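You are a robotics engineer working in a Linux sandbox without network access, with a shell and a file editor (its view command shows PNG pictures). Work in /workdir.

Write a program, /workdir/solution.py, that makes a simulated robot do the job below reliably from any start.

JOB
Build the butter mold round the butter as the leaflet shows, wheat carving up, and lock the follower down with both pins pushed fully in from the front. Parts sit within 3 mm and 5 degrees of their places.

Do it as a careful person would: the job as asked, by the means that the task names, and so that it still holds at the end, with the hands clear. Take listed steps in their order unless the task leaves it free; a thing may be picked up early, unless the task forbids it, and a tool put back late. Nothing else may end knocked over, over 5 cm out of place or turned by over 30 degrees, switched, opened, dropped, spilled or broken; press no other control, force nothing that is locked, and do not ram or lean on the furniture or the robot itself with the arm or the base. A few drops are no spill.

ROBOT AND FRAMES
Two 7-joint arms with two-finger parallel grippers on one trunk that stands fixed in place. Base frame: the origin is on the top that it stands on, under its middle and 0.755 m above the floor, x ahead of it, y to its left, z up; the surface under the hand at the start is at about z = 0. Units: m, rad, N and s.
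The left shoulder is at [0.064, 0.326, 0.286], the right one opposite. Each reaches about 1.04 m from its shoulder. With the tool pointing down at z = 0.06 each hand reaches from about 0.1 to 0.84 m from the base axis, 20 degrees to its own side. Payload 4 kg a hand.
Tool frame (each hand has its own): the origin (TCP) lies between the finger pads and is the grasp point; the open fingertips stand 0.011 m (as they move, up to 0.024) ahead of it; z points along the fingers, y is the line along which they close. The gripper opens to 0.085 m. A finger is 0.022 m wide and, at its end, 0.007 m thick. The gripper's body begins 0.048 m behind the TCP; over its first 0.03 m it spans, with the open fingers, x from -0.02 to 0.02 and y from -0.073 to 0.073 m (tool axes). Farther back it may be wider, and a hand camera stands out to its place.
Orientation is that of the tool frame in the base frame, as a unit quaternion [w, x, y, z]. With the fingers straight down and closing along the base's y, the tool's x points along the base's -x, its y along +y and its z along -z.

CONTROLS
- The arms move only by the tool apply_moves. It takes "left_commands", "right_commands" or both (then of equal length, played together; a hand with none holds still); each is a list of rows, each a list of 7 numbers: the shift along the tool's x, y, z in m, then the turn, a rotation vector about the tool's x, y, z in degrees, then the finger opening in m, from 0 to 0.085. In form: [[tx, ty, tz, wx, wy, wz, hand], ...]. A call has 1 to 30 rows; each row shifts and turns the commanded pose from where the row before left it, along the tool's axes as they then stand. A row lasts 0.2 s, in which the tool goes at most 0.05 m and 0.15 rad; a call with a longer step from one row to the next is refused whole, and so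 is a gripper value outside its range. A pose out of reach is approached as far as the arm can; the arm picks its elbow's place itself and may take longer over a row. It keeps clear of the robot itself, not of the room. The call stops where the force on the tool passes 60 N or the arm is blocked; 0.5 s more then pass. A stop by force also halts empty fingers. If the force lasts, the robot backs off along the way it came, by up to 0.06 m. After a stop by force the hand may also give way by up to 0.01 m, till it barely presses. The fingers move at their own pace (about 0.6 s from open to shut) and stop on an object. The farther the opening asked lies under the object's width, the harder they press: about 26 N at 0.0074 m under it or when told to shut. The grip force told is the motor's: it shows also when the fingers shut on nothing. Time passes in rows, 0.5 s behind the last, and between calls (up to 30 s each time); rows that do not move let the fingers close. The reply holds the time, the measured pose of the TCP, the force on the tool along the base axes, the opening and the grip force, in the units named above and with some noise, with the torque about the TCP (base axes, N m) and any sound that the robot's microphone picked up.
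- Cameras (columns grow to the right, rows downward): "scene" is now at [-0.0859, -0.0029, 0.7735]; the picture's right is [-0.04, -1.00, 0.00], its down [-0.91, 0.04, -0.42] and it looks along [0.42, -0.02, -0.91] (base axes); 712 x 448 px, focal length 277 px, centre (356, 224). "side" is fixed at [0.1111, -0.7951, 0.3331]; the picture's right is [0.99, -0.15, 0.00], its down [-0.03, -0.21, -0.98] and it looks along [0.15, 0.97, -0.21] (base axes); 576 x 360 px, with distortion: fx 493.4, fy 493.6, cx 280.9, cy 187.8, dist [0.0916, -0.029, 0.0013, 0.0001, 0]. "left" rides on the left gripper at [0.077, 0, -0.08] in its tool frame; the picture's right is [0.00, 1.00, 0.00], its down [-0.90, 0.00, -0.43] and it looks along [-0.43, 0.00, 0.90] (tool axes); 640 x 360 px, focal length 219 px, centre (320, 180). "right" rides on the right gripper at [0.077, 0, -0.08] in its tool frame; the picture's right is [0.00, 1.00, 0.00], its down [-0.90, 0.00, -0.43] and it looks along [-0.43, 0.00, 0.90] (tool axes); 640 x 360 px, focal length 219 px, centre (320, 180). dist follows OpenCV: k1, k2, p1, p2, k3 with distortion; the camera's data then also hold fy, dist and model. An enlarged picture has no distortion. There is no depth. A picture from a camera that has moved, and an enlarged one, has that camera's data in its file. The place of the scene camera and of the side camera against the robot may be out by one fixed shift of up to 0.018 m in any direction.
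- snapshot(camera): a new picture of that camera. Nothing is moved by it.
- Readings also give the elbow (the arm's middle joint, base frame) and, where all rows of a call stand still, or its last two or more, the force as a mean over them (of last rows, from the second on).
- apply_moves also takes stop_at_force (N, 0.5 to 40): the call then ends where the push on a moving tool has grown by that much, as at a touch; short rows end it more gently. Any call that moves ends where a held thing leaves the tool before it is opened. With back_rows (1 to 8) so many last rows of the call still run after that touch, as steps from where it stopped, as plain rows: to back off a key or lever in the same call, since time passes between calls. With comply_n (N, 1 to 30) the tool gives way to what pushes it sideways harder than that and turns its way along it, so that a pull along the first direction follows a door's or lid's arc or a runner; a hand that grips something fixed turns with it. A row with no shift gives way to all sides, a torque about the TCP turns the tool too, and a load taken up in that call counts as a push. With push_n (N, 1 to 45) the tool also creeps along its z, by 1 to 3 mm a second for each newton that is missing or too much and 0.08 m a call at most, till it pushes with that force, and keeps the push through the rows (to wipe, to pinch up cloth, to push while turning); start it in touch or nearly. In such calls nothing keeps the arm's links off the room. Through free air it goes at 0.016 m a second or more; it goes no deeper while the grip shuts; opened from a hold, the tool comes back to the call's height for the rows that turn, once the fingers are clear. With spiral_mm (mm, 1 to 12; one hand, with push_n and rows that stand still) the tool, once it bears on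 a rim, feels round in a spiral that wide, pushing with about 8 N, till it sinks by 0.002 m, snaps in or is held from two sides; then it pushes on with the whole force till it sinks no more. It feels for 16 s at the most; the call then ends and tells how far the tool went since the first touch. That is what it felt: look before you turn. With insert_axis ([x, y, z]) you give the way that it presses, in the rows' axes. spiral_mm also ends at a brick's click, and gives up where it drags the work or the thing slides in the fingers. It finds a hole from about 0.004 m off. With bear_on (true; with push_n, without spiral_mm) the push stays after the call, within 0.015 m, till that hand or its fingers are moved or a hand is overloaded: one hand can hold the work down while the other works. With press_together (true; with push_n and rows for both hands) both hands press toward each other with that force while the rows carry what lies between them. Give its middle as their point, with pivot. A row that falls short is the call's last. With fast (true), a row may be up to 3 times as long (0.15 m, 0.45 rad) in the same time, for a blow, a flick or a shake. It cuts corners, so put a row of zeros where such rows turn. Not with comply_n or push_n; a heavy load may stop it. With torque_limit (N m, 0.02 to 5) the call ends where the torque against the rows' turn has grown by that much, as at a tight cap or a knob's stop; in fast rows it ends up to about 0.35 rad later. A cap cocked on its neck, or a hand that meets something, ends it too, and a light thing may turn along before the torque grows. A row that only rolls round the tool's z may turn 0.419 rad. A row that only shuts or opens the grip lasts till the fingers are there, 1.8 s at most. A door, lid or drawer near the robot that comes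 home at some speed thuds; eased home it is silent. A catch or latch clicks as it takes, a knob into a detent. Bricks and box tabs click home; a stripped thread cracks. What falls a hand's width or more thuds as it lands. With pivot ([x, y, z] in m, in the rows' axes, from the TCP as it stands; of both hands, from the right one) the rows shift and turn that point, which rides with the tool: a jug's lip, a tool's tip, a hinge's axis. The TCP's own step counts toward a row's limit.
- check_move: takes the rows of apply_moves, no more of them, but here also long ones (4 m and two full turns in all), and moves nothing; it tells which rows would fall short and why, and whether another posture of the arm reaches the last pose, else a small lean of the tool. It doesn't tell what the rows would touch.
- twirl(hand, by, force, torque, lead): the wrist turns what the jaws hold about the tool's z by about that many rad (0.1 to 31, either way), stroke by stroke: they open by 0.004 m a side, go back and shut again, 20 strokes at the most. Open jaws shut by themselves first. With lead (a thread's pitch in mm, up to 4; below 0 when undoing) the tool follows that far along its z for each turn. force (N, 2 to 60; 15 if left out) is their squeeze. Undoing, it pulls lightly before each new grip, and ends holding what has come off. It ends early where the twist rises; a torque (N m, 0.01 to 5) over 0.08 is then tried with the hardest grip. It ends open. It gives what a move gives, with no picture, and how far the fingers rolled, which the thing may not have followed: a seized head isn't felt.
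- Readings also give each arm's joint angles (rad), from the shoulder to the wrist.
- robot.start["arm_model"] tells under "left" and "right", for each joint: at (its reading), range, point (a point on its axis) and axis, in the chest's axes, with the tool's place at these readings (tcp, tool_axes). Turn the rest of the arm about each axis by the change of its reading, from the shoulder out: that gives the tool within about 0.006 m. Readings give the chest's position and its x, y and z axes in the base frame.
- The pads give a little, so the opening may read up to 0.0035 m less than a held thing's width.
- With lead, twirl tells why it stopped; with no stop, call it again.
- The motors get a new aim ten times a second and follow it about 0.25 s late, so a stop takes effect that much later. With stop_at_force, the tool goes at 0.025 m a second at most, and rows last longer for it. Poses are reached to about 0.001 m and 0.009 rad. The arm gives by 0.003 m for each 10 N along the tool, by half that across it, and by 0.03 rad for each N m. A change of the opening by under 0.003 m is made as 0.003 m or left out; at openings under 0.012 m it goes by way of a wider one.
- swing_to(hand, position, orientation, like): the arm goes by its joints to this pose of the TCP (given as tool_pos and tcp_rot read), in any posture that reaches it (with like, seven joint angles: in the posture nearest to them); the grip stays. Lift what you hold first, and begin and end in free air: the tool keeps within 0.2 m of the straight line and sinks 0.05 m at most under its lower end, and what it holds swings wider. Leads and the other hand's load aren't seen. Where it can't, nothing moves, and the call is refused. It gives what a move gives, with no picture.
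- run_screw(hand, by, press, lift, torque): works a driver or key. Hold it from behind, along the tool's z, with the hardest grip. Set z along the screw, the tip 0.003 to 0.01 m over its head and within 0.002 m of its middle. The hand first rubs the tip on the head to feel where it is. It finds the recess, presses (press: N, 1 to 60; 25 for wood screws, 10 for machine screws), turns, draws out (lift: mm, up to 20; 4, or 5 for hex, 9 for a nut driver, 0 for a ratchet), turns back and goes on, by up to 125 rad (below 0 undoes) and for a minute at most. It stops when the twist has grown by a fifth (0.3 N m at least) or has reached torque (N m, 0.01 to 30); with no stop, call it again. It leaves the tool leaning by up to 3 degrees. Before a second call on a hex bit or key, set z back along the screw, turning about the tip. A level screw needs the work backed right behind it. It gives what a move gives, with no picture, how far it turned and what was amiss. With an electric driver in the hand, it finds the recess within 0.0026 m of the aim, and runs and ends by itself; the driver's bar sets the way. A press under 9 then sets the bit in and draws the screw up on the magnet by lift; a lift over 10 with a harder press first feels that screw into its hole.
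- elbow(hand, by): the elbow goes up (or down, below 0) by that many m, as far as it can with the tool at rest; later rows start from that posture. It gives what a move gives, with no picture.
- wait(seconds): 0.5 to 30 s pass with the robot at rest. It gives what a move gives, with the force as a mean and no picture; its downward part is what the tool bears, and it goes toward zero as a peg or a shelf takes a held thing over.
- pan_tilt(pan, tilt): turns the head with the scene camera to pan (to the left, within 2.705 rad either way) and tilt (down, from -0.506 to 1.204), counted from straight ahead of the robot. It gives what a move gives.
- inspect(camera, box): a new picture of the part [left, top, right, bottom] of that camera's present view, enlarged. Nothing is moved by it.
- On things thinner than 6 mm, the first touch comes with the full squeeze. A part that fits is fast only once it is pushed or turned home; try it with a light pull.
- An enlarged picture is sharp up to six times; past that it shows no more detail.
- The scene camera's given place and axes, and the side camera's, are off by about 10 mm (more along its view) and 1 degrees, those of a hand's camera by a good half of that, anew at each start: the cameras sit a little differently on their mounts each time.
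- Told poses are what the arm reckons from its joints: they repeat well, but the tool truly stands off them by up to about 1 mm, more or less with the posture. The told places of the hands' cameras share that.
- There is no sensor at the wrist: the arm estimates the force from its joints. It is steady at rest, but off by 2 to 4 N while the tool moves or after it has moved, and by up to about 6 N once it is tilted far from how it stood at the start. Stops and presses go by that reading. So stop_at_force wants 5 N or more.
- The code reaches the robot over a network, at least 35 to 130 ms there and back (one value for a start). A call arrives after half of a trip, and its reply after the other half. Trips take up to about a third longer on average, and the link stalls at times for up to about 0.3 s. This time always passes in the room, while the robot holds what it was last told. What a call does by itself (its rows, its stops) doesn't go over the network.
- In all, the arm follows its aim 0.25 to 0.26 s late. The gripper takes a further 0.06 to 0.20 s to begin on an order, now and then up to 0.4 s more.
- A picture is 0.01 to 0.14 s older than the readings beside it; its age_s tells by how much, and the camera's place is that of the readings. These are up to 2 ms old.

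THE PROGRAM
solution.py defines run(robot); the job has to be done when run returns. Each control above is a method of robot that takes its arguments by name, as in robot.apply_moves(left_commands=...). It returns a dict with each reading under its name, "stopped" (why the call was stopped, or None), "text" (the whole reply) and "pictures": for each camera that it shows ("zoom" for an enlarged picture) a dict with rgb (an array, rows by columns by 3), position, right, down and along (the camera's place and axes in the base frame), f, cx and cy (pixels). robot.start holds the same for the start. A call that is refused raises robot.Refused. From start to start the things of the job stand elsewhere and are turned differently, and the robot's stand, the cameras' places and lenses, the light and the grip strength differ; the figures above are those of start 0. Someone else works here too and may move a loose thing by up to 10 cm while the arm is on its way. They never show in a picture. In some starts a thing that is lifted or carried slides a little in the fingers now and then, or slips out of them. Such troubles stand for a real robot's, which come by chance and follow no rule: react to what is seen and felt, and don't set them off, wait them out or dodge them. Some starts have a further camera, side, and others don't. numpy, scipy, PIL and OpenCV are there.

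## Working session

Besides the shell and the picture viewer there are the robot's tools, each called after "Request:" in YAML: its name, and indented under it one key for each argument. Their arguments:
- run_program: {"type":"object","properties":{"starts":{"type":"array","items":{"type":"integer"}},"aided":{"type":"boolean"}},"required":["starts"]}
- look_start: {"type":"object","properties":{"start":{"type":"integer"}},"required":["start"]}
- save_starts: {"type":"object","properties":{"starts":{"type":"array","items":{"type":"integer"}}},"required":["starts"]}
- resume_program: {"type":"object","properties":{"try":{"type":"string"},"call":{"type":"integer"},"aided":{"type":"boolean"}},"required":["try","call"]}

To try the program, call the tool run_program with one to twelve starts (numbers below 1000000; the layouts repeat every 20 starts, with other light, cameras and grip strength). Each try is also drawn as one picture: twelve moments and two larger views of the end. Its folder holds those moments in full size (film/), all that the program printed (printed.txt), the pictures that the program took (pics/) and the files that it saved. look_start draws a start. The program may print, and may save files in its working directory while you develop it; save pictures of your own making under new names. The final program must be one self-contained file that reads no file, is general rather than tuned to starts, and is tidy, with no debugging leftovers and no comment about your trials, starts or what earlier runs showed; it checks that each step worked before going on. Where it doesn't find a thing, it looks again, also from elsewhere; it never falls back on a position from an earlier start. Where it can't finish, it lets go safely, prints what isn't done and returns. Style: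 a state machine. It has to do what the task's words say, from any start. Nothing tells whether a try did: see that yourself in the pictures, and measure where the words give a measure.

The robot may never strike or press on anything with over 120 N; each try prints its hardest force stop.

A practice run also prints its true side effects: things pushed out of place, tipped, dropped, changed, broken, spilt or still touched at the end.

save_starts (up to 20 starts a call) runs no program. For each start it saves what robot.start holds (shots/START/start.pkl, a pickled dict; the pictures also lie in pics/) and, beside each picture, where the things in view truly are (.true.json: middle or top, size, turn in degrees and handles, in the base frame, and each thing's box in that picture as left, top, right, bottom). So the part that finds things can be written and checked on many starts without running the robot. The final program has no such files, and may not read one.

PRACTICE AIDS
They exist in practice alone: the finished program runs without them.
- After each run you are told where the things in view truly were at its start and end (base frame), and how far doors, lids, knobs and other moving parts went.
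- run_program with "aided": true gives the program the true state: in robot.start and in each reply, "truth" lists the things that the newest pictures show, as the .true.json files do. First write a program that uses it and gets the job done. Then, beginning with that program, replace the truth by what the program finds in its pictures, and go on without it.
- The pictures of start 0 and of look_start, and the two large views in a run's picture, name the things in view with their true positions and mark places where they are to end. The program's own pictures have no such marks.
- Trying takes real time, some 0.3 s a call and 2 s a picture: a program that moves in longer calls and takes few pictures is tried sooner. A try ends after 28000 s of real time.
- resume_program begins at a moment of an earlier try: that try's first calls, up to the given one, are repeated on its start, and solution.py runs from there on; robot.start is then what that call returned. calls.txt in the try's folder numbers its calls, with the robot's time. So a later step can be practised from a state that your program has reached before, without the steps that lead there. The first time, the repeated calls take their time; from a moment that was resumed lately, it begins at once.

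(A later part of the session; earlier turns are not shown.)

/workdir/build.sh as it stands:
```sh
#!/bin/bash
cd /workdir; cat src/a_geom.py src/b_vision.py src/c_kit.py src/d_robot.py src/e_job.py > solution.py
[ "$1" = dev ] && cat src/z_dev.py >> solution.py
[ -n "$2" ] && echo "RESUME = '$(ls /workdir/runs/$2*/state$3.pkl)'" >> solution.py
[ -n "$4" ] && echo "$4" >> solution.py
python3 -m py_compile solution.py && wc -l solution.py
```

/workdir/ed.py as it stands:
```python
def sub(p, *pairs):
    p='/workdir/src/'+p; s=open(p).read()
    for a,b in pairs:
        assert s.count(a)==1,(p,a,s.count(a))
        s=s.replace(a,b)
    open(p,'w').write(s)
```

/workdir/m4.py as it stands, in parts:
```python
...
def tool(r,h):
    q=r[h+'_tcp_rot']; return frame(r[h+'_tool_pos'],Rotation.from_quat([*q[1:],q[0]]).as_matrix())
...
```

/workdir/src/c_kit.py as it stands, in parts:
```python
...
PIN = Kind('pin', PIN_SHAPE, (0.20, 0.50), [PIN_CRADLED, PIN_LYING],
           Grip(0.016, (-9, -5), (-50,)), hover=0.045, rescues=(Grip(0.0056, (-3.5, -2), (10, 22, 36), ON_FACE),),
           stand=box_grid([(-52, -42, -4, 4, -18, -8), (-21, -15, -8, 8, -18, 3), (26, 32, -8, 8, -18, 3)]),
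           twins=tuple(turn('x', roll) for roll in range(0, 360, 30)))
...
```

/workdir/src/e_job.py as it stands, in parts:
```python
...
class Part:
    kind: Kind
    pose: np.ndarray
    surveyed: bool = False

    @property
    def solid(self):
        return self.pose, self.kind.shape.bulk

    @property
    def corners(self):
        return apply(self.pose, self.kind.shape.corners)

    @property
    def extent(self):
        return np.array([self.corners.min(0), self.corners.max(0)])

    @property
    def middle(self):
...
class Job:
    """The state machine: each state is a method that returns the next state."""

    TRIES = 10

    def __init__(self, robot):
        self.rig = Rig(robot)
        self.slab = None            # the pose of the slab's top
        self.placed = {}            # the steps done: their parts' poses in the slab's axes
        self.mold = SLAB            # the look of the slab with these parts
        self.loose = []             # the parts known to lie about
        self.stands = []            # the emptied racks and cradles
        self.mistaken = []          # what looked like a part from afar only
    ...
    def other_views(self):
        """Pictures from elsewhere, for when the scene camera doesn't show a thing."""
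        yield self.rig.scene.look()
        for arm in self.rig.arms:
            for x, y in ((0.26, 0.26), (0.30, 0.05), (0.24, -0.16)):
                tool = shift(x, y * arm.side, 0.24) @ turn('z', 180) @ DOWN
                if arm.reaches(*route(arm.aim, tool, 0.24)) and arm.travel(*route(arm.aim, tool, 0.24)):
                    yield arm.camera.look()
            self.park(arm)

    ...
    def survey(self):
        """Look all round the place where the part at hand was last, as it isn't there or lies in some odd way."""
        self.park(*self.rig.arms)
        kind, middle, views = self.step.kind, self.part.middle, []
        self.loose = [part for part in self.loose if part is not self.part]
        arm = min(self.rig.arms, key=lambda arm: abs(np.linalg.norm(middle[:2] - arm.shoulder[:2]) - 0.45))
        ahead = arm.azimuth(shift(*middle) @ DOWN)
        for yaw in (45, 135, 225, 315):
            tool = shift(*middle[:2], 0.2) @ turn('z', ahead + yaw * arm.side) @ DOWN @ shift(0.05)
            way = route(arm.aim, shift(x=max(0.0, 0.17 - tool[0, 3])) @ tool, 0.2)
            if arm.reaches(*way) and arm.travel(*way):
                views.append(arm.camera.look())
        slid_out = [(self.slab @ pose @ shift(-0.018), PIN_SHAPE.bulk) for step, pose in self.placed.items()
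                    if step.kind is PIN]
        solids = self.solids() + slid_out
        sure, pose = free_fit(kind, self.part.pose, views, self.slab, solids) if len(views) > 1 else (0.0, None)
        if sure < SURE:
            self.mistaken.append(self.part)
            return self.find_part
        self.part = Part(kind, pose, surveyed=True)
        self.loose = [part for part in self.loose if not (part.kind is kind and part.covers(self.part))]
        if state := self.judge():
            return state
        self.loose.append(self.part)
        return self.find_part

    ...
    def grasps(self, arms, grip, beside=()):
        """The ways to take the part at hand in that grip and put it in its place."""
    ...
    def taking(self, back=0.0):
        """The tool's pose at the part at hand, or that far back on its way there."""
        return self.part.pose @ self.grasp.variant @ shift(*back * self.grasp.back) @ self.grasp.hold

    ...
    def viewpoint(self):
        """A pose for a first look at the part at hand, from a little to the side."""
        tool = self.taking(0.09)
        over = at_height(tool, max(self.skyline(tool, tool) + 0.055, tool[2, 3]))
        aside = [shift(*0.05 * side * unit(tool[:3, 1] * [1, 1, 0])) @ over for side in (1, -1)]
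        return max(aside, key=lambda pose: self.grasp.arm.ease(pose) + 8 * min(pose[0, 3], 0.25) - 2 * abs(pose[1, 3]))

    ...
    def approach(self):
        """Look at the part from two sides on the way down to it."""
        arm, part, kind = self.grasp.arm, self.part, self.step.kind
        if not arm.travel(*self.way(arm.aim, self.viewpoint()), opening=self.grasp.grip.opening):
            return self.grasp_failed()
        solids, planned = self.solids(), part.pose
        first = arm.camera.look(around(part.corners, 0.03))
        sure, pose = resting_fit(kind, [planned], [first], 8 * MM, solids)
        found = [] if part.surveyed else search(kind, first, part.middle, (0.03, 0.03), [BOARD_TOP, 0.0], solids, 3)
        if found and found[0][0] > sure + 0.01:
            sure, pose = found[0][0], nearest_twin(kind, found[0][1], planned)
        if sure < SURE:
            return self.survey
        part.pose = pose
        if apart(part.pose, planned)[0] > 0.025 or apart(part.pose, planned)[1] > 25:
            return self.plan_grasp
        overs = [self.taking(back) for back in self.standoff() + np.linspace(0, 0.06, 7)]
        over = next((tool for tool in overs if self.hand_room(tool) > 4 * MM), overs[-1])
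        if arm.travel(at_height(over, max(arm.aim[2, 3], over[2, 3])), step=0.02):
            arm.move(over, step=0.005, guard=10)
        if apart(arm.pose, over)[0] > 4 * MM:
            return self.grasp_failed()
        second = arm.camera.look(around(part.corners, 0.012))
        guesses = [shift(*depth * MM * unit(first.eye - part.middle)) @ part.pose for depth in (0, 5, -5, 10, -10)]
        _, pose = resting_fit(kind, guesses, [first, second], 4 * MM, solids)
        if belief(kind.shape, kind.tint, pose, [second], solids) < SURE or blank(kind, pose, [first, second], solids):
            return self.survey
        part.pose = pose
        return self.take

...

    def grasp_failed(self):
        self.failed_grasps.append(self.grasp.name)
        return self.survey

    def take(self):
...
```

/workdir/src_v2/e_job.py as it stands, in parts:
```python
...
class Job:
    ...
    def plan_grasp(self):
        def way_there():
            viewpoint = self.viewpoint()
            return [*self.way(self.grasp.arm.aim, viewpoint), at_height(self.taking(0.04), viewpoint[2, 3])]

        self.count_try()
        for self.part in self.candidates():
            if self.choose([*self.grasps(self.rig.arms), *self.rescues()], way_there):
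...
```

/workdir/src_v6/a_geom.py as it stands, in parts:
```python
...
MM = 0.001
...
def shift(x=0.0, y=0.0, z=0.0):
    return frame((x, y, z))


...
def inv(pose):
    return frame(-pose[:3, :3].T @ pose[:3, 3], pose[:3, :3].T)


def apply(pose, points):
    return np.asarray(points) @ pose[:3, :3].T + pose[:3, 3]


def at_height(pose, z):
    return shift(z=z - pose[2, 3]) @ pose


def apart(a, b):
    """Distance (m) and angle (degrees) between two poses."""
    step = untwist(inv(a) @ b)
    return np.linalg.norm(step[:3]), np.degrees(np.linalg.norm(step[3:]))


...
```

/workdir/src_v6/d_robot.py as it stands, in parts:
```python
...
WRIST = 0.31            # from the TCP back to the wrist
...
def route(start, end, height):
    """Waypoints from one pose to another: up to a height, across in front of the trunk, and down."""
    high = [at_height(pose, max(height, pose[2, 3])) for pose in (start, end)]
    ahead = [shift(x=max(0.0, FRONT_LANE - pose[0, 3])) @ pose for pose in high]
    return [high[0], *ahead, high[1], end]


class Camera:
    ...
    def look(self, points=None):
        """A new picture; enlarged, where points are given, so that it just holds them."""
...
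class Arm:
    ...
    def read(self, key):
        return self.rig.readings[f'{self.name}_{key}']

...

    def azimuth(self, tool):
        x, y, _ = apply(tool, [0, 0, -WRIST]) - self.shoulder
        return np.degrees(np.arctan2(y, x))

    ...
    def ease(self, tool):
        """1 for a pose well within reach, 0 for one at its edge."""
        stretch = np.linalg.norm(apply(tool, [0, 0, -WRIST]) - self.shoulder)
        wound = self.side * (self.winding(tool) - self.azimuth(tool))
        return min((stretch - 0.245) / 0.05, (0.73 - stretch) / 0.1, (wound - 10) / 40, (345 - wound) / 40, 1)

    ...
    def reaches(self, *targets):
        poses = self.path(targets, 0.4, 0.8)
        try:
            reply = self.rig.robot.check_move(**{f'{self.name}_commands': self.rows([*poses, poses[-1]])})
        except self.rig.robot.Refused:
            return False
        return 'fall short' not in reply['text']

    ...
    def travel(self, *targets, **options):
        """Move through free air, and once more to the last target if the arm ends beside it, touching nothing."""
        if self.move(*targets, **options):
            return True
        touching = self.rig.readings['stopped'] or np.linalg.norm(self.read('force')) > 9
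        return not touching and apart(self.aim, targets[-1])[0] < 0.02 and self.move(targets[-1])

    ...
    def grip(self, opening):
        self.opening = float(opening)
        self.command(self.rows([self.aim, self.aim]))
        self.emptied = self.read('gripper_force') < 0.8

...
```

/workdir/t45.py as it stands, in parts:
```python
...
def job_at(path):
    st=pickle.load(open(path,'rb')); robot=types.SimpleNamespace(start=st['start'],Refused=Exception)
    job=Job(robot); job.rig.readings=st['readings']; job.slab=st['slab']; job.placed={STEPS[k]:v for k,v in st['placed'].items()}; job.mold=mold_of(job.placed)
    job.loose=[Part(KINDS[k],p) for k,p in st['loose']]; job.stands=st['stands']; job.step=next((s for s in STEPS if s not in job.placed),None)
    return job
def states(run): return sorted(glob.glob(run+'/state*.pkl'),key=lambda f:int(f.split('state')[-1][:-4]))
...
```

View /workdir/v/a.png

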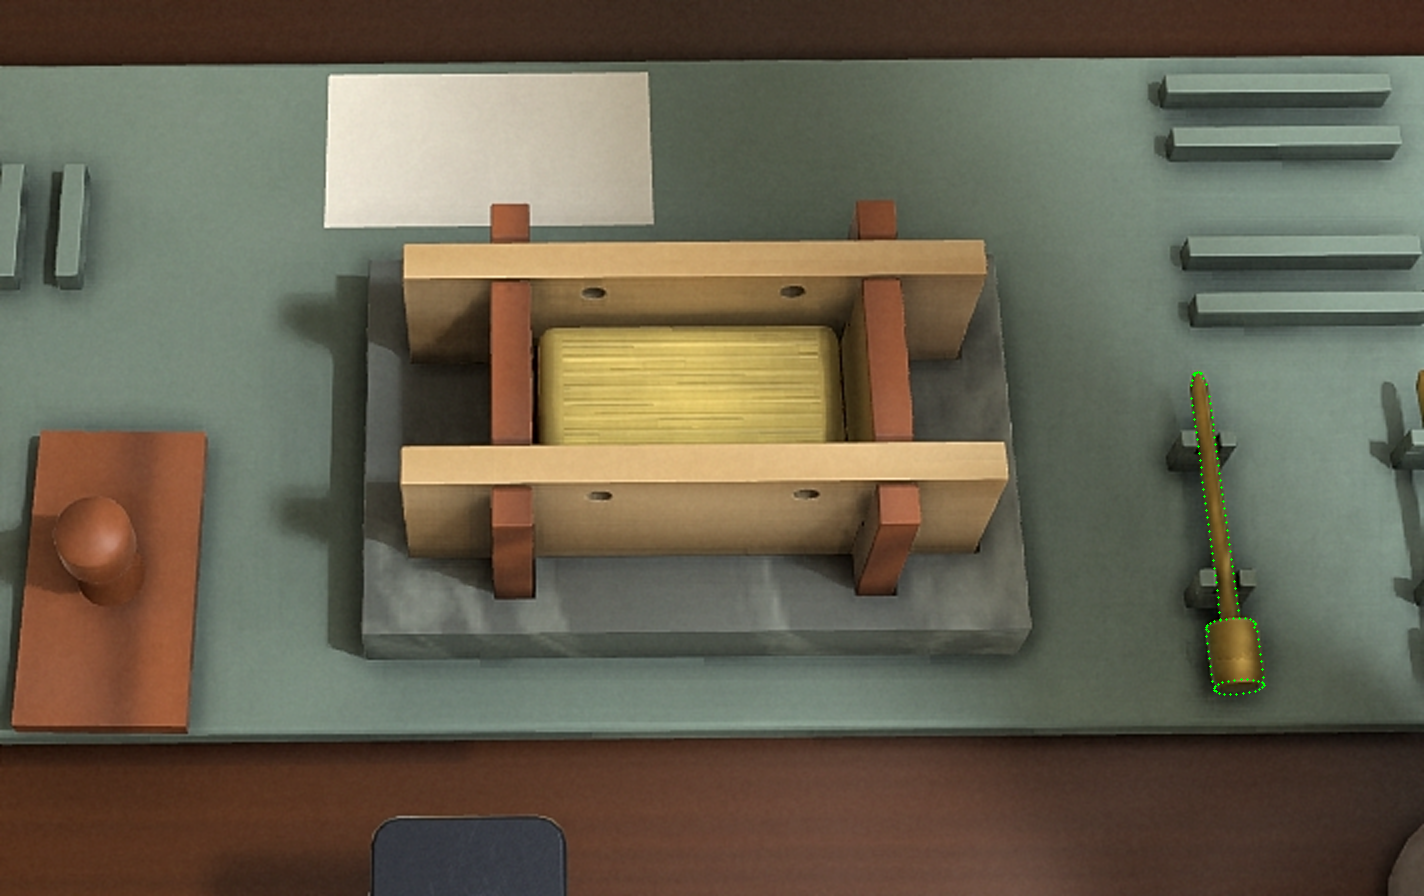

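```bash
cd /workdir; cat > t51.py <<'EOF'
from t45 import *
def gap(arm,tool):
    o=arm.shoulder*[1,-1,1]; l=apply(inv(tool),o); return np.hypot(np.hypot(l[0],l[1]), l[2]-np.clip(l[2],-WRIST,-0.05))
for run,K in (('runs/050_start510',8),('runs/050_start511',8),('runs/050_start510',7)):
    job=job_at(states(run)[K]); print(run,job.step.name,job.rig.readings['right_elbow'])
    y=-0.315 if K==8 else -0.24
    job.part=Part(PIN,shift(0.186,y,0.03)); job.loose=[job.part]
    for g in sorted(job.grasps(job.rig.arms,PIN.grip),key=lambda g:g.cost)[:9]:
        job.grasp=g; vp=job.viewpoint(); t=job.taking(); hi=at_height(job.taking(0.04),vp[2,3])
        print(g.name,round(g.cost,2),'gap vp/hi/take/up',[round(gap(g.arm,p),3) for p in (vp,hi,t,shift(z=0.08)@t)],'ease',round(g.arm.ease(t),2))
EOF
python3 t51.py
```

```text
runs/050_start510 the right pin [0.0692, -0.341, 0.7059]
('left', -50, 20, 180, 2) -0.6 gap vp/hi/take/up [np.float64(0.188), np.float64(0.146), np.float64(0.194), np.float64(0.153)] ease 1
('left', -50, 0, 180, 0) -0.55 gap vp/hi/take/up [np.float64(0.1), np.float64(0.077), np.float64(0.077), np.float64(0.077)] ease 0.77
('left', -50, 0, 180, 2) -0.54 gap vp/hi/take/up [np.float64(0.173), np.float64(0.118), np.float64(0.144), np.float64(0.116)] ease 1
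('left', -50, -20, 180, 0) -0.52 gap vp/hi/take/up [np.float64(0.066), np.float64(0.02), np.float64(0.023), np.float64(0.018)] ease 0.82
('left', -50, -20, 180, 2) -0.44 gap vp/hi/take/up [np.float64(0.161), np.float64(0.096), np.float64(0.122), np.float64(0.09)] ease 1
('left', -50, 20, 180, 0) -0.42 gap vp/hi/take/up [np.float64(0.145), np.float64(0.131), np.float64(0.161), np.float64(0.134)] ease 0.55
('left', -50, 20, 0, 2) -0.2 gap vp/hi/take/up [np.float64(0.188), np.float64(0.146), np.float64(0.194), np.float64(0.153)] ease 1
('left', -50, 0, 0, 0) -0.15 gap vp/hi/take/up [np.float64(0.1), np.float64(0.077), np.float64(0.077), np.float64(0.077)] ease 0.77
('left', -50, 0, 0, 2) -0.14 gap vp/hi/take/up [np.float64(0.173), np.float64(0.118), np.float64(0.144), np.float64(0.116)] ease 1
runs/050_start511 the right pin [0.0731, -0.3343, 0.706]
('left', -50, 0, 180, 0) -0.97 gap vp/hi/take/up [np.float64(0.1), np.float64(0.077), np.float64(0.077), np.float64(0.077)] ease 0.77
('left', -50, 0, 180, 2) -0.95 gap vp/hi/take/up [np.float64(0.173), np.float64(0.118), np.float64(0.144), np.float64(0.116)] ease 1
('left', -50, 0, 0, 0) -0.57 gap vp/hi/take/up [np.float64(0.1), np.float64(0.077), np.float64(0.077), np.float64(0.077)] ease 0.77
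('left', -50, 0, 0, 2) -0.55 gap vp/hi/take/up [np.float64(0.173), np.float64(0.118), np.float64(0.144), np.float64(0.116)] ease 1
('left', -50, 20, 180, 2) -0.52 gap vp/hi/take/up [np.float64(0.188), np.float64(0.147), np.float64(0.194), np.float64(0.153)] ease 1
('left', -50, -20, 180, 0) -0.44 gap vp/hi/take/up [np.float64(0.066), np.float64(0.02), np.float64(0.023), np.float64(0.018)] ease 0.82
('left', -50, -20, 180, 2) -0.36 gap vp/hi/take/up [np.float64(0.161), np.float64(0.096), np.float64(0.122), np.float64(0.09)] ease 1
('left', -50, 20, 180, 0) -0.35 gap vp/hi/take/up [np.float64(0.145), np.float64(0.131), np.float64(0.161), np.float64(0.134)] ease 0.55
('left', -50, 20, 0, 2) -0.12 gap vp/hi/take/up [np.float64(0.188), np.float64(0.147), np.float64(0.194), np.float64(0.153)] ease 1
runs/050_start510 the left pin [0.146, -0.295, 0.6962]
('left', -50, 0, 180, 0) -1.25 gap vp/hi/take/up [np.float64(0.159), np.float64(0.118), np.float64(0.118), np.float64(0.118)] ease 1
('left', -50, 0, 0, 0) -0.85 gap vp/hi/take/up [np.float64(0.159), np.float64(0.118), np.float64(0.118), np.float64(0.118)] ease 1
('left', -50, 20, 180, 0) -0.8 gap vp/hi/take/up [np.float64(0.187), np.float64(0.153), np.float64(0.184), np.float64(0.161)] ease 1
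('left', -50, -20, 180, 0) -0.67 gap vp/hi/take/up [np.float64(0.141), np.float64(0.092), np.float64(0.092), np.float64(0.09)] ease 1
('left', -50, 0, 0, 2) -0.48 gap vp/hi/take/up [np.float64(0.236), np.float64(0.176), np.float64(0.204), np.float64(0.173)] ease 1
('left', -50, 20, 0, 0) -0.4 gap vp/hi/take/up [np.float64(0.187), np.float64(0.153), np.float64(0.184), np.float64(0.161)] ease 1
('left', -50, -20, 180, 2) -0.29 gap vp/hi/take/up [np.float64(0.229), np.float64(0.164), np.float64(0.19), np.float64(0.158)] ease 1
('left', -50, -20, 0, 0) -0.27 gap vp/hi/take/up [np.float64(0.141), np.float64(0.092), np.float64(0.092), np.float64(0.09)] ease 1
('left', -50, 0, 180, 0) -0.05 gap vp/hi/take/up [np.float64(0.159), np.float64(0.118), np.float64(0.118), np.float64(0.118)] ease 1
```

```bash
cd /workdir; cat > p2.py <<'EOF'
from ed import sub
sub('d_robot.py',
('''    def azimuth(self, tool):
''','''    @property
    def touching(self):
        return bool(self.rig.readings['stopped']) or np.linalg.norm(self.read('force')) > 9

    def azimuth(self, tool):
'''),
('''        touching = self.rig.readings['stopped'] or np.linalg.norm(self.read('force')) > 9
        return not touching and apart(''','''        return not self.touching and apart('''))
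sub('e_job.py',
("    TRIES = 10\n","    TRIES = 12\n"),
('''                if arm.reaches(*route(arm.aim, tool, 0.24)) and arm.travel(*route(arm.aim, tool, 0.24)):
                    yield''','''                if arm.reaches(*route(arm.aim, tool, 0.24)):
                    arm.travel(*route(arm.aim, tool, 0.24))
                    yield'''),
('''            way = route(arm.aim, shift(x=max(0.0, 0.17 - tool[0, 3])) @ tool, 0.2)
            if arm.reaches(*way) and arm.travel(*way):
                views.append(arm.camera.look())
''','''            for lane in (0.17, 0.28):
                way = route(arm.aim, shift(x=max(0.0, lane - tool[0, 3])) @ tool, 0.2)
                if arm.reaches(*way):
                    arm.travel(*way)
                    views.append(arm.camera.look())
                    break
'''),
('''        if not arm.travel(*self.way(arm.aim, self.viewpoint()), opening=self.grasp.grip.opening):
            return self.grasp_failed()
''','''        viewpoint = self.viewpoint()
        arm.travel(*self.way(arm.aim, viewpoint), opening=self.grasp.grip.opening)
        if arm.touching or apart(arm.pose, viewpoint)[0] > 10 * MM:
            return self.grasp_failed(arm.touching)
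'''),
('''        if apart(arm.pose, over)[0] > 4 * MM:
            return self.grasp_failed()
''','''        if apart(arm.pose, over)[0] > 4 * MM:
            return self.grasp_failed(arm.touching)
'''),
('''    def grasp_failed(self):
        self.failed_grasps.append(self.grasp.name)
        return self.survey
''','''    def grasp_failed(self, touched=True):
        self.failed_grasps.append(self.grasp.name)
        return self.survey if touched else self.plan_grasp
'''))
EOF
python3 p2.py; ./build.sh dev; grep -n "touching" src/*.py; grep -h "move .* True off\|move .* False off" runs/050_*/log.txt | python3 -c "
import sys,re,numpy as np
F=[]
for l in sys.stdin:
    m=re.findall(r'\[([^\]]*)\]',l)
    if len(m)>=3 and 'False' in l: F.append(np.linalg.norm([float(x) for x in m[1].split(',')]))
print(len(F),np.round(np.sort(F)[-10:],1))"
```

```text
1956 solution.py
src/d_robot.py:120:    def touching(self):
src/d_robot.py:190:        """Move through free air, and once more to the last target if the arm ends beside it, touching nothing."""
src/d_robot.py:193:        return not self.touching and apart(self.aim, targets[-1])[0] < 0.02 and self.move(targets[-1])
src/e_job.py:618:        if arm.touching or apart(arm.pose, viewpoint)[0] > 10 * MM:
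src/e_job.py:619:            return self.grasp_failed(arm.touching)
src/e_job.py:636:            return self.grasp_failed(arm.touching)
24 [2.2 2.5 2.8 2.9 2.9 2.9 3.3 3.6 3.7 3.7]
```

```bash
cd /workdir; python3 - <<'EOF'
from ed import sub
sub('e_job.py',("        if arm.touching or apart(arm.pose, viewpoint)[0] > 10 * MM:","        if apart(arm.pose, viewpoint)[0] > 10 * MM:"))
EOF
for r in runs/049_* runs/050_*; do echo -n "$r: "; sed -n '/^finish/,$p' $r/log.txt | grep "back_to_displaced pin\|check pin" | sed 's/  */ /g; s/\[ /[/g' | awk '{for(i=1;i<=NF;i++) if($i=="err") printf "%s:%s%s ", substr($2,1,1), $4, $(i+1)}'; echo; done
```

```text
runs/049_start500: b:0.70[-0.3 b:0.55[0.5 
runs/049_start501: b:0.70[-0. b:0.74[-0.8 
runs/049_start502: b:0.66[2.1 b:0.66[1. 
runs/049_start503: b:0.79[-1.4 b:0.73[-1.3 
runs/049_start504: b:0.66[1.2 b:0.65[3. 
runs/049_start505: 
runs/049_start506: b:0.70[3.2 b:0.61[0.4 
runs/049_start509: b:0.74[-0.3 b:0.67[1.6 
runs/049_start511: b:0.63[0.2 b:0.55[0.3 
runs/049_start513: b:0.76[-1.1 b:0.72[-0.7 
runs/050_start505: b:0.72[-1.8 b:0.70[-1.4 
runs/050_start507: b:0.74[2.2 b:0.60[2.1 
runs/050_start508: b:0.73[-1.8 b:0.55[-1.2 
runs/050_start510: b:0.67[-0.4 b:0.59[-3.6 c:0.72[0.8 b:0.60[-4. c:0.67[0.8 b:0.71[-0.3 b:0.56[-3.7 c:0.65[1. b:0.63[1.2 
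runs/050_start511: b:0.54[0.6 b:0.52[1.1 
runs/050_start512: b:0.75[-0. b:0.54[-4.2 c:0.62[0.3 b:0.71[0.4 b:0.49[-0.7 c:0.67[0.1 b:0.71[-0. 
runs/050_start514: b:0.60[0.9 b:0.47[1.5 c:0.53[-0. b:0.55[1.1 b:0.51[-0.4 
runs/050_start515: b:0.68[0.1 b:0.73[-1.2 
runs/050_start516: b:0.71[-1.3 b:0.61[-1.7 
runs/050_start517: b:0.70[0.5 b:0.58[8.1 c:0.61[0.2 c:0.72[0.7 b:0.73[0.4 b:0.55[-4. c:0.63[0.4 b:0.74[0.4 
runs/050_start518: b:0.66[-1.1 b:0.59[-4.1 c:0.59[1. b:0.68[-0.7 b:0.57[0.7 
runs/050_start519: b:0.61[-1.2 b:0.59[-1.8 c:0.62[0.2 b:0.62[-1.9 b:0.57[-1. 
```

```bash
cd /workdir; ./build.sh dev
```

```text
1956 solution.py
```

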